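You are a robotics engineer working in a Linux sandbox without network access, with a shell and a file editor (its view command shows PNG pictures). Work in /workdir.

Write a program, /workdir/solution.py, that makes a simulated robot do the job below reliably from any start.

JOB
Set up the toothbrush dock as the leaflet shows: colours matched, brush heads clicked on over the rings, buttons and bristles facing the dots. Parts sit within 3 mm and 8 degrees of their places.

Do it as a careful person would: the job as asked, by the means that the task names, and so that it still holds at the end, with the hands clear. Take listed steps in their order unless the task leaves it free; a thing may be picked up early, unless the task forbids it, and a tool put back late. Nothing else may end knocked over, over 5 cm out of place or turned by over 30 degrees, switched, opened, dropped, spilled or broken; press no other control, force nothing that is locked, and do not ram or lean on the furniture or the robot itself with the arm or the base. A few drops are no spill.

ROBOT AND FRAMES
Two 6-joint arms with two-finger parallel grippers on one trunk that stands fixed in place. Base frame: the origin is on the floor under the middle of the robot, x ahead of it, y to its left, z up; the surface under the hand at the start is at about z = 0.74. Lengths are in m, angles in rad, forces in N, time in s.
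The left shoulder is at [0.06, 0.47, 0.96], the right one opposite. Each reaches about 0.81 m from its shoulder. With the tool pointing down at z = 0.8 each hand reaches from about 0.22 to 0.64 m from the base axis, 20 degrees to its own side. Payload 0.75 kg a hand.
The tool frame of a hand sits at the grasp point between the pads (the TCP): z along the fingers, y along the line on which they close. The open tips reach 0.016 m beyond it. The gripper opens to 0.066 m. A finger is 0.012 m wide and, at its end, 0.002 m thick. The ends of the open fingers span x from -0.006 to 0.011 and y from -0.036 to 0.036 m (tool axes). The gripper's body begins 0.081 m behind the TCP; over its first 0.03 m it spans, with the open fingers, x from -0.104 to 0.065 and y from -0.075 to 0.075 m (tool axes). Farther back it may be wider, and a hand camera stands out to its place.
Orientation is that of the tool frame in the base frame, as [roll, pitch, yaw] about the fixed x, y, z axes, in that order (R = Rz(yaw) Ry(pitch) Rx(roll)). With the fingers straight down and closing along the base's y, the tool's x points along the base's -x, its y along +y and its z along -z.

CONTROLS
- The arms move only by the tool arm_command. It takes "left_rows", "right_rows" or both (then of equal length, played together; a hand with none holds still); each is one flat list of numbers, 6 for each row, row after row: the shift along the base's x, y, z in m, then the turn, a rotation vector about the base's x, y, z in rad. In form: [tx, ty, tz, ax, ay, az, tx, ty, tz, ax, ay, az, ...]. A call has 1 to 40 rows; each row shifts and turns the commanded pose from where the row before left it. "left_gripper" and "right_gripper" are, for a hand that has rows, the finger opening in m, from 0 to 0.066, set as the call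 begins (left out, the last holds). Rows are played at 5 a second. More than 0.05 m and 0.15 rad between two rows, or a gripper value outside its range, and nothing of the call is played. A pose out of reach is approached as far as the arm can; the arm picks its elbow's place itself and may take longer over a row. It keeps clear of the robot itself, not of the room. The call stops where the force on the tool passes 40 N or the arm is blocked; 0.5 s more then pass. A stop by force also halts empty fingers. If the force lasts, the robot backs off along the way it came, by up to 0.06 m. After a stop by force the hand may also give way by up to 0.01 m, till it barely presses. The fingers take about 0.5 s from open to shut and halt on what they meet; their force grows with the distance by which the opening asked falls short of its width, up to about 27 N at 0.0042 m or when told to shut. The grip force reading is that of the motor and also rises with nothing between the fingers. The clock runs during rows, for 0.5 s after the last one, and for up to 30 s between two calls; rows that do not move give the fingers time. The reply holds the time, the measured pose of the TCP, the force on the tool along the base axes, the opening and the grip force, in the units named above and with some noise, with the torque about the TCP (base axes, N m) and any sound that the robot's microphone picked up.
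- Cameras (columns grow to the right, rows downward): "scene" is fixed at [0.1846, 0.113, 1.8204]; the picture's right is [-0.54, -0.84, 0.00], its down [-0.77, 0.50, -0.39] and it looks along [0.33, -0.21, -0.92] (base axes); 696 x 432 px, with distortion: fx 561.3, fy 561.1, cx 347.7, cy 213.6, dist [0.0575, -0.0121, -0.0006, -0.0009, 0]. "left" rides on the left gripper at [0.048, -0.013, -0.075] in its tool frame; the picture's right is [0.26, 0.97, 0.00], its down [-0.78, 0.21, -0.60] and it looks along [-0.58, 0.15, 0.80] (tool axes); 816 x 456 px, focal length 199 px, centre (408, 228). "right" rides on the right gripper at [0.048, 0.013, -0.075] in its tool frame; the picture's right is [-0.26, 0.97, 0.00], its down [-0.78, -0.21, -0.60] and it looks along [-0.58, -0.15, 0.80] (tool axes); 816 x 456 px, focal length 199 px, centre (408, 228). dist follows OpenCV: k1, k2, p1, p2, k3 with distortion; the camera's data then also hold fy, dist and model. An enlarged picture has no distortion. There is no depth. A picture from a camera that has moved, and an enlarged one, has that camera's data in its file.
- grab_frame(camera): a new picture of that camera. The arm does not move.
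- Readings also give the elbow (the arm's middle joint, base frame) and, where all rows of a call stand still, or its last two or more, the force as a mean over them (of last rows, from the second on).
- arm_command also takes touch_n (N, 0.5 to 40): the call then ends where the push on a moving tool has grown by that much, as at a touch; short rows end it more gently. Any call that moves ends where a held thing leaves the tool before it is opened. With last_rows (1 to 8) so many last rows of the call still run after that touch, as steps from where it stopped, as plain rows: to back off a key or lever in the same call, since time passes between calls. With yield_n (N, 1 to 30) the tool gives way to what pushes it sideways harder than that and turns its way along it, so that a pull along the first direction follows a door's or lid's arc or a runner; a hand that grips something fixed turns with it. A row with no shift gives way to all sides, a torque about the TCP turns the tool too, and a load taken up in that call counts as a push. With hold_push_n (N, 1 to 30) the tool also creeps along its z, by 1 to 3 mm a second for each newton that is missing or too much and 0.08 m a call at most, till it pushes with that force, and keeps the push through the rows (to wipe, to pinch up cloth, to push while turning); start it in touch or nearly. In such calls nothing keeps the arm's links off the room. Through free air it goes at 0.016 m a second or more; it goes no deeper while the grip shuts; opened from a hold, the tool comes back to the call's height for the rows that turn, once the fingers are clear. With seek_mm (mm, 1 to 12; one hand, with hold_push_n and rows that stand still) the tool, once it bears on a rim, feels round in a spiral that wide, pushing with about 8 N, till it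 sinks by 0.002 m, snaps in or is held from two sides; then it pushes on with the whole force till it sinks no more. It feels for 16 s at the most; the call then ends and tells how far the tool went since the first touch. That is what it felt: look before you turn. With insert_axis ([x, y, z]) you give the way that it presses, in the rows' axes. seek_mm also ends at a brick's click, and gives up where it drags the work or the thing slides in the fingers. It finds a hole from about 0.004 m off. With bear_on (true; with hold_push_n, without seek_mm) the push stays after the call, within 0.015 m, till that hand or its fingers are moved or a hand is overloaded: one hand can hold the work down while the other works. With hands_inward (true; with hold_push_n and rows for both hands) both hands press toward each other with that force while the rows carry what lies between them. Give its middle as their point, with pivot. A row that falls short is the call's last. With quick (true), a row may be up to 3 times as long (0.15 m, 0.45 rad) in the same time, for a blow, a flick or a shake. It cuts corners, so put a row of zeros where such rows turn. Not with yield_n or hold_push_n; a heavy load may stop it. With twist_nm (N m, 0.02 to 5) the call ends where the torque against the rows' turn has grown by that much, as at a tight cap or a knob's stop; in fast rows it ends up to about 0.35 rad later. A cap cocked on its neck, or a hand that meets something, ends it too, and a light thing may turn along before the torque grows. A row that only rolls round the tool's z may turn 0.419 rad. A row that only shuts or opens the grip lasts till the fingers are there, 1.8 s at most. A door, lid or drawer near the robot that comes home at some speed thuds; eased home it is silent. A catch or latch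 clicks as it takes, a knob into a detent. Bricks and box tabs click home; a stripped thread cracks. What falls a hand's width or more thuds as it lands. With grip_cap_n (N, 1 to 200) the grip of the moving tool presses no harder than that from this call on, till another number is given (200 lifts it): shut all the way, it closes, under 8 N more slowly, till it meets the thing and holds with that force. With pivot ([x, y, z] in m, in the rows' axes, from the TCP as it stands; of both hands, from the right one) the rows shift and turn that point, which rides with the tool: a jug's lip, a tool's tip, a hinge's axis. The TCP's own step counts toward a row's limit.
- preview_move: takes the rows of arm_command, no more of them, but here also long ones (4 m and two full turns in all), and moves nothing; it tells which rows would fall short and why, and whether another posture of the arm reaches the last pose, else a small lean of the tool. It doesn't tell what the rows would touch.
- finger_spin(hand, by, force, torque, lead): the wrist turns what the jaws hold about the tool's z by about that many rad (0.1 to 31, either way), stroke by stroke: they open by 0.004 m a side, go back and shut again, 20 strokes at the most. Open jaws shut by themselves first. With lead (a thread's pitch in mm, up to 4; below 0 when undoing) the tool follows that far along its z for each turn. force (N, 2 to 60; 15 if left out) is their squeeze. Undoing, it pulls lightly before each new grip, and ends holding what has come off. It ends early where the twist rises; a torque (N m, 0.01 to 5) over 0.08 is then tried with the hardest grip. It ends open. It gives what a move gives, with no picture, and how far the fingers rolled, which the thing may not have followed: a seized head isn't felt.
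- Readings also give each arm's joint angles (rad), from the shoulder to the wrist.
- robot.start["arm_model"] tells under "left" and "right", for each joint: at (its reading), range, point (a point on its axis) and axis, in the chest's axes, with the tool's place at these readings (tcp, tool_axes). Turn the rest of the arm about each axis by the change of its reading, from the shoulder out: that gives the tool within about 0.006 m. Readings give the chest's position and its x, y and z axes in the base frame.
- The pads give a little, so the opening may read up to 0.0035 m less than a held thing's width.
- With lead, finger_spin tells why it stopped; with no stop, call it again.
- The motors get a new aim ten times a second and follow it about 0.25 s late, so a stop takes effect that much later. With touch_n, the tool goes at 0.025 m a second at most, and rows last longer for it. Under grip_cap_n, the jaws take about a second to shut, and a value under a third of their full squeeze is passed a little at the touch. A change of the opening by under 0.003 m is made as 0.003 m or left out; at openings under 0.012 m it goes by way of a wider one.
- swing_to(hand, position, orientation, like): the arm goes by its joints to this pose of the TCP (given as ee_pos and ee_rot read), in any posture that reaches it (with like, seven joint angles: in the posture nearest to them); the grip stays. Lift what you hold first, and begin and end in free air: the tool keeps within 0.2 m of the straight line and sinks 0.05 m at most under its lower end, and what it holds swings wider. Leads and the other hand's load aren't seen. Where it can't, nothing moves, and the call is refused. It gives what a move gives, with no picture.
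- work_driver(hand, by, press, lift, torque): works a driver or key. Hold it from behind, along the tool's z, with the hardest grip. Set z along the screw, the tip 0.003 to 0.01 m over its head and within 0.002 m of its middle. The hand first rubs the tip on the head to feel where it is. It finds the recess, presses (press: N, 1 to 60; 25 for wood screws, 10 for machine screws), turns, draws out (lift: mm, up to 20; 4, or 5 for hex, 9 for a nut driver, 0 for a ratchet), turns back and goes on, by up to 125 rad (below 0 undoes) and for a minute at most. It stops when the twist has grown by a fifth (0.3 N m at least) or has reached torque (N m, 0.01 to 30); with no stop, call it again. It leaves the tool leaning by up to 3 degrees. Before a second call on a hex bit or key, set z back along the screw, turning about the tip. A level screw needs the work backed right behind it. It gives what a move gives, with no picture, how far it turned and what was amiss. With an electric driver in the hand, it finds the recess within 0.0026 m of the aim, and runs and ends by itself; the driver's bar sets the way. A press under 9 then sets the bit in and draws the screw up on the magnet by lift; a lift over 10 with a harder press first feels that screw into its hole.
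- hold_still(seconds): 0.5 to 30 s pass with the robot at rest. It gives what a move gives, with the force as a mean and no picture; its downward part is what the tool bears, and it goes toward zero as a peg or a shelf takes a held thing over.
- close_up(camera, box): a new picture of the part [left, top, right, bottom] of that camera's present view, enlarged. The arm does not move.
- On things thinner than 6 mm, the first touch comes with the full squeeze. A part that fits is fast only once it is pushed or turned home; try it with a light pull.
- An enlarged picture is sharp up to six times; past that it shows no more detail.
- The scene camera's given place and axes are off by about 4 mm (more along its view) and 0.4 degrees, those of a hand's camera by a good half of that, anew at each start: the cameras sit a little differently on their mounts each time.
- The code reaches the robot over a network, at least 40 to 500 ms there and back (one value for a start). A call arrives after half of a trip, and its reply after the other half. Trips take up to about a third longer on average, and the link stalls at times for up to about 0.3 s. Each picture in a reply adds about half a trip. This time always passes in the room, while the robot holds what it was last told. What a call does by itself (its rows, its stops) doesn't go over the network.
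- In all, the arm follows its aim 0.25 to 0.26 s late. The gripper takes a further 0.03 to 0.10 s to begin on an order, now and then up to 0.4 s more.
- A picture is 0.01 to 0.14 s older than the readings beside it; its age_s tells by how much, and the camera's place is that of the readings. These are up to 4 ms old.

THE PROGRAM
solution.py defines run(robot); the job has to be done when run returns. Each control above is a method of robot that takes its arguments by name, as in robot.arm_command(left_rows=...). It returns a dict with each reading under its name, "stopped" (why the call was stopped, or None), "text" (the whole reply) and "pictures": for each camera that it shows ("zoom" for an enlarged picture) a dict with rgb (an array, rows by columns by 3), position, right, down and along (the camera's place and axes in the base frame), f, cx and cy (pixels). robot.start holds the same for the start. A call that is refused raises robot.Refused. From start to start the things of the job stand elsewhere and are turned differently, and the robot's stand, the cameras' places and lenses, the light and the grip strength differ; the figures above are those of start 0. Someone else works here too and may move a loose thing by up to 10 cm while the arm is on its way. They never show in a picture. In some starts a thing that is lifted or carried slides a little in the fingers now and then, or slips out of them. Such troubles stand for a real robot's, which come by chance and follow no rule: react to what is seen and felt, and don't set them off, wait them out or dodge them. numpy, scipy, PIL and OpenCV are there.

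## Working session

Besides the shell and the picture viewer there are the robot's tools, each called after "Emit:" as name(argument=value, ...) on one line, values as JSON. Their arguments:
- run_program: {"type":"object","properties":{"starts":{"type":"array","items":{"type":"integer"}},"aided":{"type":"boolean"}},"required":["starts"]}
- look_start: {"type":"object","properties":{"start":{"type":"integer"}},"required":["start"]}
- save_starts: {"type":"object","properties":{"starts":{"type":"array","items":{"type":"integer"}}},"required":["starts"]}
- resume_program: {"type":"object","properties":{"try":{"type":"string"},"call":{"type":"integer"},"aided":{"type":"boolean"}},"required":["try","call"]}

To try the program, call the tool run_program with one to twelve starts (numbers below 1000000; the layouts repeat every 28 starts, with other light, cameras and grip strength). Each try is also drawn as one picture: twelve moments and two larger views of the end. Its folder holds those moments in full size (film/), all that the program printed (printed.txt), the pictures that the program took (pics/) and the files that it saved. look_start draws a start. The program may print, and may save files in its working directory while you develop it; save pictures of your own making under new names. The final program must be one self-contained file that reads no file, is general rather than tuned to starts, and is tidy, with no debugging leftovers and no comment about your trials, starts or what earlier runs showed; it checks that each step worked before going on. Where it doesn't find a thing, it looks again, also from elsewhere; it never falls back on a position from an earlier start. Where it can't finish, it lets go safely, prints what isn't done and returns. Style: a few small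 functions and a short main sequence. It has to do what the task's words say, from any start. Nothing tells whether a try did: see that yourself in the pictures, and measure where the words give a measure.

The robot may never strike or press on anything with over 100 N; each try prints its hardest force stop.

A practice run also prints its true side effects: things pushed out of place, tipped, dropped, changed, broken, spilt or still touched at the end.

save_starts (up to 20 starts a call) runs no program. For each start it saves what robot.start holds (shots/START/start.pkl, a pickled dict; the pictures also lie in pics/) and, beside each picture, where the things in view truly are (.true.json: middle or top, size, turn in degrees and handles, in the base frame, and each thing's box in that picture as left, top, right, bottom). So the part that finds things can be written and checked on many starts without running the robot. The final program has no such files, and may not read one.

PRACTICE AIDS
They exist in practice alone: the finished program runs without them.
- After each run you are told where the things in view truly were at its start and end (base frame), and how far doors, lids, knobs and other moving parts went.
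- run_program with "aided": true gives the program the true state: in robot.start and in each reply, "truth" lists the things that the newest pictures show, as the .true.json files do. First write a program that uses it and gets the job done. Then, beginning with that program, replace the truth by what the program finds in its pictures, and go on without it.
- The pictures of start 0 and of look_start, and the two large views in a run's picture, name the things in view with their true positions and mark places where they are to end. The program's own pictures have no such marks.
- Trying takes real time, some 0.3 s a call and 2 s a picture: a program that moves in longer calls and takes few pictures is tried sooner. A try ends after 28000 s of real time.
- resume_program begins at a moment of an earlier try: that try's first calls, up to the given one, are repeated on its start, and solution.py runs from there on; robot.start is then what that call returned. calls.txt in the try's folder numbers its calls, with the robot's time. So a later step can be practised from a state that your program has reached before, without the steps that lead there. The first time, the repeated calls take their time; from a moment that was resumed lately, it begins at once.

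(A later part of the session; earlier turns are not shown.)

```bash
cd /workdir && wc -l src/*.py && cat src/g_plan.py
```

```text
   73 src/a_geom.py
  138 src/b_shape.py
  232 src/c_parts.py
  195 src/d_view.py
  179 src/e_arm.py
   81 src/f_world.py
  185 src/g_plan.py
  100 src/h_move.py
  262 src/i_find.py
  356 src/j_work.py
   77 src/k_dock.py
   34 src/z_main.py
 1912 total


# ---------------------------------------------------------------- planning

LEANS = np.array([-20, 0, 15, 30, 40, 50, 62, 75, 90]) * DEG
TURNS = np.arange(24) * 15 * DEG
BACK_OFF, LIFT, HOVER = 0.045, 0.03, 0.008
NO_WAY, DETOUR = 1e3, 9


def downward(azimuth, lean):
    """Orientation of a tool that points down, leaning toward an azimuth, its camera on the lower side."""
    return about(2, azimuth) @ about(1, -np.asarray(lean)) @ np.diag([-1.0, 1, -1])


class Grasps:
    """The ways to hold a part: tool poses in its frame (kinds x turns about its axis), with widths and costs.

    If the part is being held, the last kind is that hold."""

    def __init__(self, part):
        kinds = []
        for height, width, depth, turns, cost in part.grips:
            pad = np.array([3.5, 0, 15.5 - depth]) * MM
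            for lean in LEANS:
                R = downward(0, lean)
                tips = (np.array([[-1.9, 0, 15.5], [8.1, 0, 15.5]]) * MM - pad) @ R[2]
                allowed = np.isin(np.arange(0, 360, 15), turns)
                kinds.append((pose(max(height * MM, 0.9 * MM - tips.min()) * UP - R @ pad, R), width * MM,
                              np.where(allowed, cost + 1.5 * (lean < 10 * DEG), NO_WAY)))
        if isinstance(part.carrier, Arm):
            kinds.append((inv(part.place), part.carrier.width + 1.5 * MM, np.zeros(len(TURNS))))
        first, self.widths, self.costs = map(np.array, zip(*kinds))
        self.poses = np.array([pose(turn=UP * turn) for turn in TURNS]) @ first[:, None]
        for k in range(len(part.grips) * len(LEANS)):
            behind_pads = np.array([ball for ball in hand_balls(self.widths[k]) if ball[2] < -5 * MM])
            gaps = part.shape.distance(np.array([apply(G, behind_pads[:, :3]) for G in self.poses[k]])) - behind_pads[:, 3]
            self.costs[k] += NO_WAY * (gaps.min(1) < 0)
        alike = [norm((self.poses - failed)[..., :3, :3].reshape(self.costs.shape + (9,))) < 0.6 for failed in part.failed]
        self.costs += 4 * sum(alike) ** 2


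def wrists(tools):
    return tools[..., :3, 3] - HAND * tools[..., :3, 2]


def strain(arm, tools):
    """A cost that grows as the arm nears the end of its reach, of a joint's range, or a straight wrist."""
    q, stretch = backward(arm.shoulder, tools), norm(wrists(tools) - arm.shoulder)
    spare = np.minimum(q - JOINT_LOW, JOINT_HIGH - q)[..., [0, 1, 3, 4, 5]].min(-1)
    cost = (np.maximum(stretch - 0.575, 0) / 0.012) ** 2 + (np.maximum(0.45 - spare, 0) / 0.25) ** 2
    return np.where((stretch > 0.598) | (spare < 0.1), NO_WAY, cost + 0.3 * q[..., 3] ** 2)


def spheres(arm, tools, balls):
    """Middles and radii of the balls that ride on these tool poses, with those of the forearm."""
    P = np.einsum("...ij,nj->...ni", tools[..., :3, :3], balls[:, :3]) + tools[..., None, :3, 3]
    q = backward(arm.shoulder, tools)
    along = (about(2, q[..., 0]) @ about(1, q[..., 1] + q[..., 2] - np.pi / 2))[..., None, :, 0]
    forearm = wrists(tools)[..., None, :] - along * np.array([0.05, 0.1, 0.16, 0.22])[:, None]
    return np.concatenate([P, forearm], -2), np.r_[balls[:, 3], [0.04] * 4]


def clearance(P, radii, obstacles, enough=0.03):
    """The least gap between spheres and (shape, pose) obstacles."""
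    least = np.full(P.shape[:-1], enough)
    for shape, T in obstacles:
        B = np.array(shape.blocks)
        low, high = np.c_[B[:, :2] - B[:, 2:4], B[:, 5]].min(0), np.c_[B[:, :2] + B[:, 2:4], B[:, 6]].max(0)
        local = apply(inv(T), P)
        near = (np.abs(local - (low + high) / 2) - (high - low) / 2).max(-1) < enough + radii
        least[near] = np.minimum(least[near], shape.distance(local[near]) - np.broadcast_to(radii, near.shape)[near])
    return least.min(-1)


def blindness(arm, tools, point, obstacles):
    """A cost for things that stand between the camera and a point."""
    eyes = (tools @ arm.mount)[..., None, :3, 3]
    sight_line = eyes + (point - eyes) * np.linspace(0.1, 0.85, 12)[:, None]
    return np.clip((6 * MM - clearance(sight_line, np.zeros(12), obstacles)) / (3 * MM), 0, 5)


def rate(world, arm, part, grasps, T, lift, quick=False):
    """For each grasp of a part at pose T: the cost of taking or leaving it there, and the best opening."""
    G = grasps.poses
    tools = T @ G
    cost = np.max([strain(arm, x) for x in (tools, pose(UP * lift) @ tools, tools @ pose(-UP * BACK_OFF))], 0)
    cost += np.where(np.abs(tools[..., 2, 1]) > 0.72, NO_WAY, (tools[..., 2, 1] / 0.2) ** 2)
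    foot = np.einsum("...ji,...j->...i", G[..., :3, :3], -G[..., :3, 3]) - arm.mount[:3, 3]
    cost += (np.maximum(np.arctan2(foot[..., 0], foot[..., 2]) / DEG - 3, 0) / 5) ** 2
    cost += ((np.arccos(np.clip(-tools[..., 2, 2], -1, 1)) - 25 * DEG) / (30 * DEG)) ** 2
    opening = np.zeros(cost.shape)
    others = world.obstacles(skip=part)
    for width in () if quick else set(grasps.widths):
        ok = (cost < NO_WAY) & (grasps.widths == width)[:, None]
        if not ok.any():
            continue
        way_in = np.array([tools[ok] @ pose(-UP * d) for d in np.linspace(0, BACK_OFF, 5)])
        way_up = np.array([pose(UP * d) @ tools[ok] for d in np.linspace(0, lift, 3)])
        held = clearance(*spheres(arm, way_up, hand_balls(width)), others).min(0)
        openings = np.minimum(width + np.array([20, 13, 8]) * MM, OPEN)
        gaps = []
        for wide in openings:
            P, radii = spheres(arm, way_in, hand_balls(wide))
            gaps.append(np.minimum(clearance(P, radii, others + [(part.shape, T)]).min(0), held))
        room = np.max(gaps, 0)
        low = (P[0, ..., 2] - radii).min(-1) < min(apply(T, part.shape.points())[:, 2].min(), TABLE + DOCK_FLOOR) - 0.5 * MM
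        cost[ok] += NO_WAY * (low | (room < -1.5 * MM)) + (np.maximum(9 * MM - room, 0) / (3.5 * MM)) ** 2
        cost[ok] += np.maximum(1.5 * MM - room, 0) / (0.05 * MM)
        cost[ok] += (world.unseen(P, radii).max(0) / 0.012) ** 2 + blindness(arm, tools[ok], T[:3, 3] + UP * max(lift - HOVER, 0.008), others)
        opening[ok] = openings[np.argmax(gaps, 0)]
    return cost, opening


def push_cost(arm, tools):
    """Where a part is pressed on, the wrist should bear little of that and the elbow should be well bent."""
    q = backward(arm.shoulder, tools)
    forearm = (about(2, q[..., 0]) @ about(1, q[..., 1] + q[..., 2] - np.pi / 2))[..., 0]
    torque = np.cross(tools[..., :3, 2], UP)
    stretched = np.maximum(norm(wrists(tools) - arm.shoulder) - 0.55, 0)
    return ((torque * forearm).sum(-1) / 0.5) ** 2 + (norm(torque) / 0.6) ** 2 + (stretched / 0.025) ** 2


def joined(take, leave):
    """The summed costs of all grasps, for each turn that the part makes between the two (turn x kind x turn)."""
    steps = np.arange(len(TURNS))
    return take + np.moveaxis(leave[..., (steps[:, None] + steps) % len(TURNS)], -2, 0)


class Move:
    """The cheapest of some carries by one arm, to a seat or to a spot on the way."""

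    def __init__(self, arm, part, seat, grasps, costs, take, leave):
        turn, kind, at = np.unravel_index(costs.argmin(), costs.shape)
        self.cost, self.arm, self.part, self.seat = costs.min(), arm, part, seat
        self.grasp, self.width, self.turn = grasps.poses[kind, at], grasps.widths[kind], pose(turn=UP * TURNS[turn])
        self.take_opening, self.leave_opening = take[kind, at], leave[kind, (at + turn) % len(TURNS)]

    @property
    def goal(self):
        return self.seat.T @ self.turn


def carries(world, seat, part):
    """Yields the best carries straight to the seat, then a list of those to free spots from which it can be reached."""
    grasps = Grasps(part)
    takes, leaves, held = {}, {}, isinstance(part.carrier, Arm)
    for arm in world.arms:
        if held:
            cost = np.full(grasps.costs.shape, NO_WAY)
            cost[-1, 0] *= arm is not part.carrier
            takes[arm] = cost, cost
        else:
            cost, opening = rate(world, arm, part, grasps, part.T, LIFT)
            takes[arm] = cost + grasps.costs, opening
        cost, opening = rate(world, arm, part, grasps, shifted(seat.T, UP * 4 * MM), seat.depth + HOVER)
        leaves[arm] = cost + held * grasps.costs + (part.kind == "head") * push_cost(arm, seat.T @ grasps.poses), opening
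    yield [Move(arm, part, seat, grasps, joined(takes[arm][0], leaves[arm][0])[:1 if part.keyed else None], takes[arm][1], leaves[arm][1])
           for arm in world.arms]

    def by_way_of(spot, quick):
        rests = {arm: rate(world, arm, part, grasps, spot.T, HOVER, quick) for arm in world.arms}
        onward = np.min([joined(leaves[arm][0] + grasps.costs, rests[arm][0]).min((1, 2)) for arm in world.arms], 0)
        onward = DETOUR + (onward[:, None, None] if part.keyed else onward.min())
        return min((Move(arm, part, spot, grasps, joined(takes[arm][0], rests[arm][0]) + onward, takes[arm][1], rests[arm][1])
                    for arm in world.arms), key=lambda move: move.cost)

    spots = sorted(world.free_spots(part), key=lambda spot: by_way_of(spot, True).cost)
    yield [by_way_of(spot, False) for spot in spots[:15:3]]


def on_shaft(world, part):
    """Whether this is a head that sits on a shaft, so that lifting it would take the handle along."""
    shafts = [seat.T for seat in world.seats if part.kind == "head" and part in seat.parts and seat.base.carrier]
    steps = [gap(T, part.T) for T in shafts if T is not None]
    return any(norm(step[:2]) < 6 * MM and step[2] < 13 * MM for step in steps)


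def plan(world, seat, parts):
    """The best carry of one of these parts toward a seat."""
    offers = [carries(world, seat, part) for part in parts]
    moves = [move for offer in offers for move in next(offer)]
    if min(move.cost for move in moves) > DETOUR + 3 and not on_shaft(world, parts[0]):
        moves += [move for offer in offers for move in next(offer)]
    return min(moves, key=lambda move: move.cost)
```

```bash
cd /workdir && cat src/j_work.py
```

```text
# ---------------------------------------------------------------- picking

def refind(world, arm, part, reach):
    """Measures a part again in a close-up before the fingers close on it."""
    view, before = world.look(arm, apply(part.T, part.shape.points(reach * MM / 2))), part.T
    T, found = track(view, part, reach, spread_of(4, 3, 0.02, 0.03) if tilt_of(part.T) < 0.2 else spread_of(4, 3, 0.05, 0.05))
    if found < 0.4:
        raise Lost(part)
    if part.keyed and found < 0.7:
        turned, lead = best_of(view, part.shape, rolls(T), spread_of(4, 3, 0.02, 0.3))
        if lead > 25 and norm(gap(T, turned)[3:]) > 30 * DEG and share(view, part.shape, turned) > found + 0.1:
            T = turned
    part.put(faced(view, part, T, before)[0] if part.kind == "handle" else T)
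    if part.keyed and norm(gap(before, part.T)[3:]) > 20 * DEG:
        raise Retry("the " + part.name + " faces another way")


def check_rims(world, move):
    """Measures again a tray whose rim is close to the fingers' way, and gives up the grasp if it has become too tight."""
    def free(tray):
        return clearance(*spheres(move.arm, move.part.T @ move.grasp, hand_balls(move.take_opening)), [(tray.shape, tray.T)])

    for tray in world.trays:
        if tray.T is not None and free(tray) < 0.012:
            level = apply(move.part.T, move.part.shape.points())[:, 2].min() - world.floor(move.part.T[:3, 3])
            tray.put(upright((*tray.T[:2, 3], TABLE + np.clip(level, -4 * MM, 4 * MM)), yaw_of(tray.T)))
            around = [tray.T @ pose((x * MM, y * MM, 0)) for x in (-6, 6) for y in (-6, 6)]
            T, found = track(world.look(move.arm), tray, 9, spread_of(5, 0.5, 0.003, 0.01), around)
            print("rim %.1f" % (free(tray) * 1e3))
            tray.put(T if found > 0.45 else tray.T)
            print("rim now %.1f" % (free(tray) * 1e3))
            if free(tray) < (2.5 - len(move.part.failed)) * MM:
                raise Retry("the tray's rim is in the way")


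def reach_for(world, move):
    """Brings the open fingers round a part, looking again and again on the way."""
    arm, part = move.arm, move.part
    for back in (0.11, BACK_OFF):
        stop = part.T @ move.grasp @ pose(-UP * back)
        if back == BACK_OFF or (strain(arm, stop) < 3 and room(world, arm, stop, hand_balls(OPEN)) > 0.015):
            travel(world, arm, stop, move.take_opening)
            refind(world, arm, part, 12)
    check_rims(world, move)
    for back in (0.02, 0):
        arm.glide(part.T @ move.grasp @ pose(-UP * back), 0.008)
        refind(world, arm, part, 5)
    for enough in (1.3, 1.3, 1.6, 2, 2.5, min(2 + len(part.failed), 6)):
        miss = gap(arm.T, part.T @ move.grasp)[:3]
        print("pick miss", miss * 1e3)
        if norm(miss) < enough * MM:
            return
        arm.glide(shifted(arm.T, 0.7 * miss), 0.005, touching=miss[2] < -3 * MM)
    raise Retry("the fingers did not get round the " + part.name)


def pick(world, move):
    """Closes the fingers on a part and lifts it."""
    arm, part = move.arm, move.part
    part.failed.append(move.grasp)
    part.clicked &= on_shaft(world, part)
    make_way(world, arm)
    reach_for(world, move)
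    arm.grip(0, part.squeeze)
    print("width", arm.width * 1e3, move.width * 1e3)
    if not -4.5 * MM < arm.width - move.width < 2 * MM:
        arm.grip(move.take_opening)
        raise Retry("the fingers did not close on the " + part.name)
    part.failed.pop()
    arm.load = part
    part.put(shifted(part.T, -arm.T[:3, 1] * apply(inv(arm.T) @ part.T, UP * move.grasp[2, 3])[1]), arm)
    if not on_shaft(world, part):
        arm.glide(shifted(arm.T, UP * LIFT), 0.006)
    check_load(world, arm)


def check_load(world, arm):
    """Measures how the part now sits in the fingers, where it may have slid down or swung. Returns whether it has."""
    part, before, pads = arm.load, arm.load.T, arm.T @ pose((3.5 * MM, 0, 9 * MM))
    slides = [shifted(before, -UP * drop) for drop in np.arange(0, min(0.8 * part.shape.middle[2], 0.035), 0.008)]
    slides += [shifted(before, UP * 0.008)] * on_shaft(world, part)
    swings = [pads @ pose(turn=(0, swing * DEG, 0)) @ inv(pads) @ T for T in slides[::2] for swing in range(-100, 101, 10)]
    for others, spread in ((slides, spread_of(3, 3, 0.04, 0.03)), (swings, spread_of(5, 5, 0.1, 0.1))):
        view = world.look(arm, np.concatenate([apply(T, part.shape.points(5 * MM)) for T in others]))
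        T, found = track(view, part, 4, spread, others[1:])
        if found > 0.45:
            part.put(T, arm)
            break
    step = gap(before, part.T)
    return norm(step[:3]) > 5 * MM or norm(step[3:]) > 6 * DEG


def check_turn(world, arm, head):
    """Measures in a close-up of its bristles how a head is turned about its axis. Returns by how much that is new."""
    shape, points, turns = head.shape, head.shape.points(4 * MM), np.arange(-44, 45, 2) * DEG
    view = world.look(arm, apply(head.T, points[points[:, 2] > 0.054]))
    view.blockers, reach = [], pixels(view, shape, head.T, 2.5 * MM)
    fits = [fit(view, shape, best_shift(view, shape, T, reach), spread_of(0.7, 1, 0.02, 1e-4), COARSE[1:], T)
            for T in head.T @ np.array([pose(turn=UP * turn) for turn in turns])]
    scores = gaussian_filter1d([support(view, shape, T) @ [1.5, -0.5] for T in fits], 1)
    turn = turns[np.argmax(scores - 10 * np.abs(turns))] * (scores.max() - np.median(scores) > 12)
    head.put(head.T @ pose(turn=UP * turn), head.carrier)
    print("turn %.0f prom %.0f top %.0f" % (turn / DEG, scores.max() - np.median(scores), scores.max()))
    note(view, head, head.T, 0, 0, 0, 0, 0)
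    return abs(turn)


# ---------------------------------------------------------------- placing

def offset(move):
    """Shift and turn of the carried part from its goal."""
    return gap(move.goal, move.part.T)


def check_base(world, arm, base, near):
    """Measures again a handle, or the dock near a pose, unless it is out of sight. A handle keeps the dock's turn."""
    if base is None:
        return
    close = apply(near, np.r_[np.eye(3), -np.eye(3)] * 0.055) if base is world.dock else apply(base.T, base.shape.points(5 * MM))
    for around in (close, None):
        view = world.look(arm, around)
        T, found = track(view, base, 9, spread_of(4, 4, 0.015, 0.02))
        in_sight = len(view.outline(base.shape, T)[0]) > 25
        if in_sight and found > 0.42:
            return base.put(T @ upright(0 * UP, (yaw_of(world.dock.T) - yaw_of(T)) * (base is not world.dock)), base.carrier)
    if in_sight:
        raise Lost(base)


def sight(world, move):
    """Measures the carried part and its base from one place."""
    if check_load(world, move.arm):
        raise Retry("the " + move.part.name + " has slid in the fingers")
    check_base(world, move.arm, move.seat.base, move.goal)


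def steer(move, height, aside=0, touching=False):
    """Brings the carried part to a height over its goal, and most of the way to it sideways."""
    miss = UP * height + aside - offset(move)[:3]
    move.arm.glide(shifted(move.arm.T, miss * [0.7, 0.7, 1]), 0.005, touching=touching)
    print("  h %.1f" % (height * 1e3), offset(move) * 1e3, move.arm.reply[move.arm.side + "_wrist_force"])


def lower(move, start, aside):
    """Lowers the carried part in short steps until it bears on something, lining it up just over the entry."""
    entry, stride = move.seat.entry, 3.2 * MM
    heights = entry + 1.5 * MM - stride * np.arange(-8, 12)
    for height in heights[(heights < start - MM) & (heights > (-4.5 if move.seat.base else -12) * MM)]:
        for _ in range(5 if move.seat.base and entry < height < entry + stride else 1):
            if offset(move)[2] < min(height, entry - 1.5 * MM):
                break
            steer(move, height, aside, touching=height < entry)
            if norm((offset(move)[:3] - aside)[:2]) < 0.7 * MM:
                break
        if height < entry and offset(move)[2] > height + 4.5 * MM:
            return


def insert(world, move):
    """Carries the part over its seat and lowers it in, feeling round where it catches on a rim."""
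    arm, part, seat = move.arm, move.part, move.seat
    travel(world, arm, shifted(move.goal, UP * (seat.depth + 0.02)) @ inv(part.place))
    if part.kind == "head":
        check_load(world, arm)
        check_turn(world, arm, part)
    sight(world, move)
    height = seat.depth + 0.006
    for attempt in range(7):
        arm.glide(shifted(move.goal, UP * (height + 0.005)) @ inv(part.place), 0.006)
        aside = 0.5 * MM * (attempt // 2) * np.array([np.cos(2.4 * attempt), np.sin(2.4 * attempt), 0])
        steer(move, height, aside)
        sight(world, move)
        lower(move, height, aside)
        sight(world, move)
        print("attempt", attempt, part.name, offset(move) * 1e3)
        if offset(move)[2] < 5.3 * MM or on_shaft(world, part):
            return
        height = max(offset(move)[2], seat.entry) + 0.005
        arm.glide(shifted(arm.T, UP * (height - offset(move)[2])), 0.005)
    part.failed.append(move.grasp)
    raise Retry("the " + part.name + " does not go in")


def line_up(world, move):
    """Turns a head on its shaft until its bristles face the dot. While it is held by the neck, the fingers hide them."""
    arm, part, shaft = move.arm, move.part, move.seat.T
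    for _ in range(4):
        if part.grips is not NECK_GRIPS and check_turn(world, arm, part) > 11 * DEG:
            raise Retry("the head has turned in the fingers")
        print("line up", offset(move) * 1e3)
        if abs(offset(move)[5]) < 3 * DEG:
            return
        arm.glide(shaft @ pose(turn=-UP * offset(move)[5]) @ inv(shaft) @ arm.T, 0.005, touching=True)


def press(move):
    """Pushes a head home, straight and ever harder, until it snaps or the fingers slide."""
    arm, part = move.arm, move.part
    q, bias = arm.joints(shifted(move.goal, UP * 3 * MM) @ inv(part.place)), np.zeros(6)
    with suppress(Retry):
        for force in np.arange(10, 50, 3):
            if part.clicked or offset(move)[2] < -4 * MM:
                return
            arm.send([arm.aim_for(q - arm.offset, arm.yielding(part.T[:3, 3], -UP * force) + bias)] * 2)
            print("  F", force, offset(move) * 1e3, arm.reply[arm.side + "_wrist_force"])
            miss = gap(part.T, move.goal) * [1, 1, 0, 1, 1, 1]
            bias += 0.5 * np.linalg.solve(jacobian(arm.shoulder, arm.q, part.place[:3, 3]), miss)


def click_on(world, move):
    """Sets a head on its shaft and presses it on. It has clicked if that was heard, or if it is home after a firm second press.

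    For that second press it is taken by its neck, where the fingers bear on its shoulder."""
    arm, part = move.arm, move.part
    if not on_shaft(world, part):
        insert(world, move)
    line_up(world, move)
    press(move)
    if not part.clicked and part.grips is NECK_GRIPS:
        arm.relax()
        sight(world, move)
        part.clicked |= offset(move)[2] < 1.2 * MM
    part.grips = COLLAR_GRIPS if part.clicked else NECK_GRIPS


def let_go(arm, opening):
    """Eases off, opens the fingers and backs away along them."""
    arm.relax()
    if arm.load:
        arm.load.put(arm.load.T)
        arm.load = None
    arm.grip(opening)
    arm.glide(arm.T @ pose(-UP * BACK_OFF), 0.008)


def check_seat(world, move):
    """Looks whether the part that was let go has stayed where it belongs. A head that has clicked can only be turned wrongly."""
    arm, part, seat = move.arm, move.part, move.seat
    part.put(move.goal, seat.base)
    with suppress(Lost):
        check_base(world, arm, seat.base, move.goal)
    view = world.look(arm, apply(part.T, part.shape.points(6 * MM)))
    T, found = track(view, part, 6, spread_of(2, 3, 0.01, 0.005) if on_shaft(world, part) else spread_of(3, 3, 0.04, 0.05))
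    part.put(part.T if found < 0.35 else faced(view, part, T, T)[0] if part.kind == "handle" else T)
    if found < 0.35 and not part.clicked:
        raise Lost(part)
    if part.kind == "head":
        check_turn(world, arm, part)
    miss = gap(move.goal, part.T)
    print("placed", part.name, seat.name, "%.2f" % found, miss * 1e3)
    astray = not part.clicked and (norm(miss[:3]) > 3 * MM or norm(miss[3:5]) > 7 * DEG)
    turned = part.keyed and abs(miss[5]) > (5 + len(part.failed) / 2) * DEG
    if seat.base is not None and (astray or turned):
        part.failed.append(move.grasp)
        raise Retry("the " + part.name + " does not sit right")


def place(world, move):
    """Seats the carried part, or stands it on a spot."""
    part, seat = move.part, move.seat
    clicks = part.kind == "head" and seat.base is not None
    (click_on if clicks else insert)(world, move)
    let_go(move.arm, move.leave_opening)
    check_seat(world, move)
    if clicks and not part.clicked:
        raise Retry("the head did not click on")
    if seat.base is not None:
        seat.fill(part, move.goal)


def set_down(world, arm):
    """Lays or stands what a hand holds on a free spot, in whatever way it can, and lets go."""
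    part, tools = arm.load, []
    if on_shaft(world, part):
        return let_go(arm, 0.028)
    for spot in world.free_spots(part):
        for R in downward(bearing(arm, spot.T[:3, 3]), LEANS):
            T = pose(turn=R) @ part.place
            foot = np.r_[apply(T, part.shape.middle)[:2], apply(T, part.shape.points())[:, 2].min() - MM]
            tools.append(pose(spot.T[:3, 3] - foot, R))
    tools = np.array(tools)
    free = np.minimum(room(world, arm, tools, hand_balls(arm.width + 0.016)) + 0.01, room(world, arm, shifted(tools, UP * 0.012), hand_and_load(arm)))
    tilt = np.arccos(np.abs((tools @ part.place)[:, 2, 2]))
    goal = tools[(strain(arm, tools) + 400 * np.maximum(0.012 - free, 0) + 5 * np.sin(2 * tilt)).argmin()]
    travel(world, arm, shifted(goal, UP * 0.03))
    arm.glide(goal, 0.005)
    world.lost[part] = part.T
    let_go(arm, arm.width + 0.016)


def carry(world, seat):
    """Takes a part to a seat, or to a free spot on the way there. Returns whether the seat is filled."""
    if seat.part is None and not any(arm.load for arm in world.arms):
        loose = [part for part in seat.parts if part.carrier is None]
        move = plan(world, seat, [part for part in loose if on_shaft(world, part)] or loose)
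        print(">>", seat.name, move.arm.side, "%.1f" % move.cost, move.seat.name, move.grasp[:3, 3] * 1e3, "lean %.0f" % (np.arccos(-move.grasp[2, 2]) / DEG))
        if move.cost >= NO_WAY:
            raise Lost(move.part)
        pick(world, move)
    for arm in world.arms:
        if arm.load:
            move = plan(world, seat, [arm.load])
            print("  >", "%.1f" % move.cost, move.seat.name)
            place(world, move) if move.cost < NO_WAY else set_down(world, arm)
    return seat.part is not None


# ---------------------------------------------------------------- troubles

def relocate(world, thing, last):
    """Finds a thing that was last seen at a pose: first in a seat close by, else anywhere."""
    for arm in world.arms:
        if arm.load and on_shaft(world, arm.load):
            set_down(world, arm)
        park(world, arm)
    world.high = max([HIGH] + [apply(part.T, part.shape.points())[:, 2].max() + 0.015 for part in world.things
                               if thing is world.dock and not isinstance(part.carrier, Arm)])
    places = [seat.T for seat in world.seats if thing in seat.parts and seat.part is None and seat.T is not None] or [last]
    thing.put(next((T for T in places if norm((T - last)[:2, 3]) < 0.02), None))
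    if thing.T is not None:
        confirm(world, thing)
    search(world, [thing], last[:3, 3])


def recover(world):
    """Finds out what the hands still hold, lifts it clear, and looks for what has moved or fallen."""
    for arm in world.arms:
        if arm.load:
            part = arm.load
            with suppress(Retry):
                arm.grip(0, part.squeeze)
            if arm.width < 4 * MM:
                part.put(part.T)
                arm.load, world.lost[part] = None, part.T
            if room(world, arm, arm.T, hand_and_load(arm)) < 0.015 and not (arm.load and on_shaft(world, part)):
                arm.glide(shifted(arm.T, UP * 0.04), 0.006)
    for thing, last in list(world.lost.items()):
        relocate(world, thing, last)
        del world.lost[thing]


def persist(world, action, *details):
    """Repeats an action until it reports success, with a recovery before each new try."""
    for _ in range(14):
        try:
            recover(world)
            if action(world, *details):
                return
        except (Retry, world.robot.Refused) as trouble:
            print("Trying again:", trouble)
            thing = trouble.thing if isinstance(trouble, Lost) and trouble.thing.carrier is None else world.dock
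            if isinstance(trouble, (Lost, Bump)) and thing.T is not None:
                world.lost[thing] = thing.T
    raise Failure("too many tries")
```

```bash
cd /workdir && cat src/a_geom.py src/c_parts.py
```

```text
from contextlib import suppress

import cv2
import numpy as np
from scipy.ndimage import gaussian_filter1d
from scipy.optimize import least_squares
from scipy.spatial import ConvexHull
from scipy.spatial.transform import Rotation

MM = 1e-3
DEG = np.pi / 180
UP = np.array([0.0, 0.0, 1.0])
TABLE = 0.74


# ---------------------------------------------------------------- poses

def pose(p=(0, 0, 0), turn=(0, 0, 0)):
    """4x4 pose from a position and a rotation vector or matrix."""
    T = np.eye(4)
    turn = np.asarray(turn, float)
    T[:3, :3] = turn if turn.ndim == 2 else cv2.Rodrigues(turn)[0]
    T[:3, 3] = p
    return T


def inv(T):
    return pose(-T[:3, :3].T @ T[:3, 3], T[:3, :3].T)


def apply(T, P):
    return np.asarray(P, float) @ T[:3, :3].T + T[:3, 3]


def rotvec(R):
    return Rotation.from_matrix(R[:3, :3]).as_rotvec()


def gap(A, B):
    """Shift and turn (base axes) that lead from pose A to pose B."""
    return np.r_[B[:3, 3] - A[:3, 3], rotvec(B[:3, :3] @ A[:3, :3].T)]


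def moved(T, step):
    return pose(T[:3, 3] + step[:3], pose(turn=step[3:])[:3, :3] @ T[:3, :3])


def shifted(T, shift):
    return pose(shift) @ T


def upright(p, yaw=0.0):
    return pose(p, UP * yaw)


def yaw_of(T):
    return np.arctan2(T[1, 0] - T[0, 1], T[0, 0] + T[1, 1])


def tilt_of(T):
    return np.arccos(np.clip(T[2, 2], -1, 1))


def wrap(a):
    return (a + np.pi) % (2 * np.pi) - np.pi


def unit(v):
    return v / np.maximum(np.linalg.norm(v, axis=-1, keepdims=True), 1e-12)


def norm(v):
    return np.linalg.norm(v, axis=-1)


# ---------------------------------------------------------------- the parts

TINTS = {"teal": (-0.5, 0.27), "pink": (0.27, -0.06), "blue": (-0.17, 0.48), "yellow": (0.12, -0.85),
         "green": (-0.2, -0.18), "orange": (0.36, -0.62), "sky": (-0.45, 0.45)}
TINTS = {name: np.array(value) for name, value in TINTS.items()}
SOCKETS = {"teal": -86, "pink": -42, "blue": 2, "yellow": 46}
STANDS = {"handle": (18, 16, 11, 12), "head": (1, 1, 1, 14)}
DOCK_FLOOR, TRAY_FLOOR = 22 * MM, 5 * MM
ANY_TURN = range(0, 360, 15)
BRISTLES_ASIDE = 4 * np.cos(np.radians(ANY_TURN)) ** 8
COLLAR_GRIPS = [(12, 14, 6.5, ANY_TURN, BRISTLES_ASIDE), (12, 14, 3.5, ANY_TURN, 3 + BRISTLES_ASIDE)]
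NECK_GRIPS = [(40, 9, 6.5, ANY_TURN, 0)]


def dock_shape():
    s = Shape()
    s.rim("light", (19.1, 148, 44, 20.4), end=1, step=4)
    s.rim("light", (4.3, 148, 44, 20.4), end=-1, step=4)
    s.body(None, [(4, 148, 44, 20.4), (19, 148, 44, 20.4), (21.5, 145, 41, 18)])
    for colour, x in SOCKETS.items():
        s.rim(colour, (22, 6), (x, -26), step=1.2)
        s.mark(colour, circle(2, 22, 3, (x, -26)), circle(14, 22, 4, (x, -26)))
        s.rim("dark", (40.8, 13.5, 11.5, 8.1), (x, 6))
        s.rim("light", (41.4, 17.1, 15.1, 11.6), (x, 6))
        s.body(None, [(22, 17.1, 15.1, 11.6), (41, 17.1, 15.1, 11.6)], (x, 6))
    for at, top, inner, outer in (((-126, 6), 35.7, 10.4, 13.8), ((110, 0), 29.5, 25.5, 28.9)):
        s.rim("dark", (top - 0.7, inner), at)
        s.rim("light", (top, outer), at)
        s.body(None, [(22, outer), (top - 0.5, outer)], at)
    return s


def handle_shape(colour, ringed=False):
    s, face = Shape(), pose(turn=(np.pi / 2, 0, 0))
    s.body(colour, [(0, 12.83, 10.87, 7.9), (118, 12.88, 10.93, 8)])
    s.body(colour, [(119.5, 9.88), (125, 8.76)], step=1)
    s.body("any", [(134.5, 1.85), (148, 1.85)], step=0.7)
    s.rim(colour, (1.3, 12.83, 10.87, 7.9), end=-1)
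    s.rim("any", (118, 12.88, 10.93, 8))
    s.rim("any", (11.3, 5.6, 25.25, 5.59), (0, 78.2), frame=face)
    s.rim("dark", (12, 4), (0, 94.4), frame=face, step=1.2)
    if ringed:
        s.body(colour, [(125.4, 8.75), (132.5, 8.75)], step=0.8)
        s.rim("any", (132.5, 8.75), step=0.9)
        s.rim("any", (132.3, 5.3), step=0.9)
    else:
        s.body("any", [(125, 5), (132.3, 5)], step=0.7)
        s.rim("any", (125, 8.76), step=1.3)
        s.rim("any", (125, 5), end=-1, step=1)
        s.rim("any", (132.3, 5), step=1)
    s.mark(colour, circle(7, 20, 2) + circle(7, 45, 3) + circle(7, 112, 3) + [(0, 0, 8), (0, 0, 120)],
           circle(26, 60, 4) + [(0, 0, -20), (0, 0, 150)])
    return s


def ring_shape(colour):
    s = Shape()
    s.body(colour, [(0.4, 8.75), (7.5, 8.75)], step=0.8)
    s.rim(colour, (0.4, 8.75), end=-1, step=0.8)
    s.rim(colour, (7.5, 8.75), end=1, step=0.8)
    s.rim("any", (7.3, 5.3), step=1)
    s.mark(colour, circle(7, 5), circle(18, 4))
    return s


def head_shape():
    s, tufts, at = Shape(), (4, 4.66, 1), (0, -6.8)
    s.body("any", [(0, 6.92), (16, 6.98), (26, 6.32), (36, 3.73), (58, 3.03)], step=1)
    s.rim("any", (0, 6.92), end=-1, step=0.7)
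    s.body("any", [(59, 5.4, 2.4, 2), (78.5, 4.87, 2.5, 1.5), (80, 4, 1.3, 1.2)], step=1)
    s.rim("any", (80, 4, 1.3, 1.2), end=1, step=0.8)
    s.body("sky", [(60.2, *tufts), (78.1, *tufts)], at, step=1)
    s.rim("sky", (60.2, *tufts), at, end=-1, step=0.7)
    s.rim("sky", (78.1, *tufts), at, end=1, step=0.7)
    s.mark("sky", [(0, -6, z) for z in (62, 69, 75)], circle(18, 69, 4) + [(0, -6, 45)])
    return s


def timer_shape():
    s = Shape()
    for low, high in ((0.5, 10), (69.8, 79.5)):
        s.body("orange", [(low, 10), (high, 10)], step=1)
        s.rim("orange", (low, 10), end=-1, step=1)
        s.rim("orange", (high, 10), end=1, step=1)
    s.body(None, [(10, 8.5), (69.8, 8.5)])
    s.mark("orange", circle(5, 5, 3) + circle(5, 75, 3) + [(0, 0, 17), (0, 0, 23)],
           circle(22, 5, 3) + circle(22, 75, 3) + [(0, 0, 57), (0, 0, 63)])
    return s


def beaker_shape():
    s = Shape()
    s.body("green", [(0, 25), (82, 25)])
    s.rim("green", (0, 25), end=-1)
    s.rim("green", (82, 25), end=1)
    s.rim("any", (82, 22.2), end=1)
    s.mark("green", circle(19, 6) + circle(19, 76), circle(40, 6) + circle(40, 76))
    return s


def tray_shape():
    s = Shape()
    s.rim("dark", (10.8, 104.8, 129.8, 12), end=1, step=5)
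    s.rim("dark", (0, 105, 130, 12), end=-1, step=5)
    s.rim("dark", (9.8, 101, 126, 8), step=7)
    s.rim("light", (5, 101, 126, 8), step=7)
    for at, a, b in (((103, 0), 2, 130), ((-103, 0), 2, 130), ((0, 128), 105, 2), ((0, -128), 105, 2)):
        s.body(None, [(0, a, b, 1), (10.5, a, b, 1)], at)
    border = np.array([(x, y, 0) for x in (-1, -0.4, 0.4, 1) for y in (-1, -0.4, 0.4, 1) if max(abs(x), abs(y)) == 1])
    s.mark("shade", border * [95, 120, 0], border * [117, 142, 0])
    return s


def stand_shape(a, b, r, height):
    s = Shape()
    s.body(None, [(0, a, b, r), (height, a, b, r)])
    return s


def brushes_shape():
    """The room that the four finished brushes take up on the dock."""
    s = Shape()
    for x in SOCKETS.values():
        s.body(None, [(22, 13), (146, 13)], (x, 6))
        s.body(None, [(146, 9), (235, 9)], (x, 6))
    return s


def finger_shape(opening):
    """Both fingers in the tool's frame."""
    s = Shape()
    for side in (-1, 1):
        def place(points):
            return [(x, side * (opening / MM / 2 + out), z) for x, out, z in points]
        s.line("dark", *place([(-1.9, 0, 15.5), (-20.9, 5, -40)]), (-1, 0, 0), step=1.5)
        s.line("dark", *place([(-1.9, 0, 15.5), (8.1, 0, 15.5)]), (0, 0, 1), step=0.7)
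        s.line("dark", *place([(8.1, 1, 15.5), (17.3, 21, -30)]), (1, side, 0), step=1.5)
        s.hull(place([(x, out, 15.5) for x in (-1.9, 8.1) for out in (0, 1.5)]
                     + [(-25, 6.5, -54), (-25, 25, -54), (-20, 23, -36), (19, 5, -38), (19, 23, -36)]))
        s.hull(place([(x, out, z) for x, z in ((19, -38), (26, -46), (26, -56), (18, -82), (-18, -82), (-25, -54))
                      for out in (6, 26)]))
    return s


FINGER_BALLS = np.array([(x, out, z, r) for xs, out, z, r in (
    ((-1, 3, 7), 1, 14.5, 1), ((-2.5, 3, 7.5), 2.3, 8, 2.2), ((-4.5, 2, 7.5), 4.5, 0, 3.5), ((-6, 1, 8), 7.5, -10, 5),
    ((-8, 8.5), 10.5, -22, 7), ((-11, 10), 14, -36, 9), ((-14, 1, 16), 16, -51, 10), ((-7, 7), 17, -66, 11))
    for x in xs]) * MM
BODY_BALLS = np.array([(x, y, -87, 17) for x in (-10, 10) for y in range(-63, 64, 21)]
                      + [(0, 0, -118, 36), (0, 0, -155, 40), (0, 0, -200, 45), (-50, 0, -115, 30), (-80, 0, -110, 35),
                         (48, 13, -87, 20), (48, -13, -87, 20)]) * MM


def hand_balls(opening):
    """Spheres (x, y, z, radius) that fill the gripper."""
    finger = FINGER_BALLS + [0, opening / 2, 0, 0]
    return np.r_[finger, finger * [1, -1, 1, 1], BODY_BALLS]


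def standing(turns, span=2 * np.pi):
    return [upright(0 * UP, span * k / turns) for k in range(turns)]


def lying(radius, rolls=(0,), turns=36):
    return [T @ pose(UP * radius * MM, (np.pi / 2, 0, 0)) @ pose(turn=UP * roll * DEG) for T in standing(turns) for roll in rolls]


class Thing:
    """Something on the table, with the stances in which it may rest.

    Its pose T is None while unknown, and follows what carries it."""

    def __init__(self, name, shape, stances=(), keyed=False):
        self.name, self.shape, self.stances, self.keyed = name, shape, stances, keyed
        self.kind, self.carrier, self.place = name.split()[-1], None, None

    @property
    def T(self):
        if self.carrier is None:
            return self.place
        return None if self.carrier.T is None else self.carrier.T @ self.place

    def put(self, T, carrier=None):
        self.carrier, self.place = carrier, T if carrier is None else inv(carrier.T) @ T


class Part(Thing):
    """A thing to be seated. grips lists for the fingers: height, width and depth (mm), turns about its axis (degrees), cost."""

    def __init__(self, name, shape, stances, grips, squeeze=200, keyed=False):
        super().__init__(name, shape, stances, keyed)
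        self.grips, self.squeeze, self.failed, self.clicked = grips, squeeze, [], False


class Seat:
    """A place on a base for one of some parts, reached by an insertion of this depth that gets tight at entry."""

    def __init__(self, name, base, at, depth, parts, entry=None):
        self.name, self.base, self.at, self.depth, self.parts = name, base, pose(np.array(at) * MM), depth * MM, parts
        self.entry, self.part = (entry or depth) * MM, None

    @property
    def T(self):
        if self.base is None:
            return self.at
        return None if self.base.T is None else self.base.T @ self.at

    def fill(self, part, T):
        """From now on the part moves with the base; a ring becomes part of its handle's shape."""
        self.part = part
        part.put(T, self.base)
        if part.kind == "ring":
            self.base.shape = handle_shape(part.name.split()[0], ringed=True)
            part.put(None)


def leaflet_steps(dock):
    """The seats, grouped by the leaflet's steps."""
    once = standing(1)
    handle_grips = [(z, width, 9.5, turns, cost) for width, turns in ((26, (90, 270)), (22, (0, 180)))
                    for z, cost in ((106, 2.5), (90, 0.5), (76, 0), (58, 0.5))]
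    handles = {c: Part(c + " handle", handle_shape(c), once + lying(11), handle_grips, keyed=True) for c in SOCKETS}
    rings = {c: Part(c + " ring", ring_shape(c), once + lying(8.75, turns=4), [(4, 17.5, 3.5, ANY_TURN, 0)]) for c in SOCKETS}
    heads = [Part("head", head_shape(), standing(8) + lying(7, (90, 270)), COLLAR_GRIPS, keyed=True) for _ in SOCKETS]
    beaker = Part("beaker", beaker_shape(), once + lying(25), [(z, 50, 9.5, ANY_TURN, 0) for z in (68, 50)], squeeze=10)
    timer = Part("timer", timer_shape(), once + lying(10), [(74, 20, 7.5, ANY_TURN, 0)])
    return [[Seat(c + " handle", dock, (x, 6, 22), 20, [handles[c]]) for c, x in SOCKETS.items()],
            [Seat(c + " ring", handles[c], (0, 0, 125), 24, [rings[c]], entry=8.5) for c in SOCKETS],
            [Seat(c + " brush head", handles[c], (0, 0, 133), 16, heads) for c in SOCKETS],
            [Seat("beaker", dock, (110, 0, 22), 8, [beaker]), Seat("timer", dock, (-126, 6, 22), 14, [timer])]]
```

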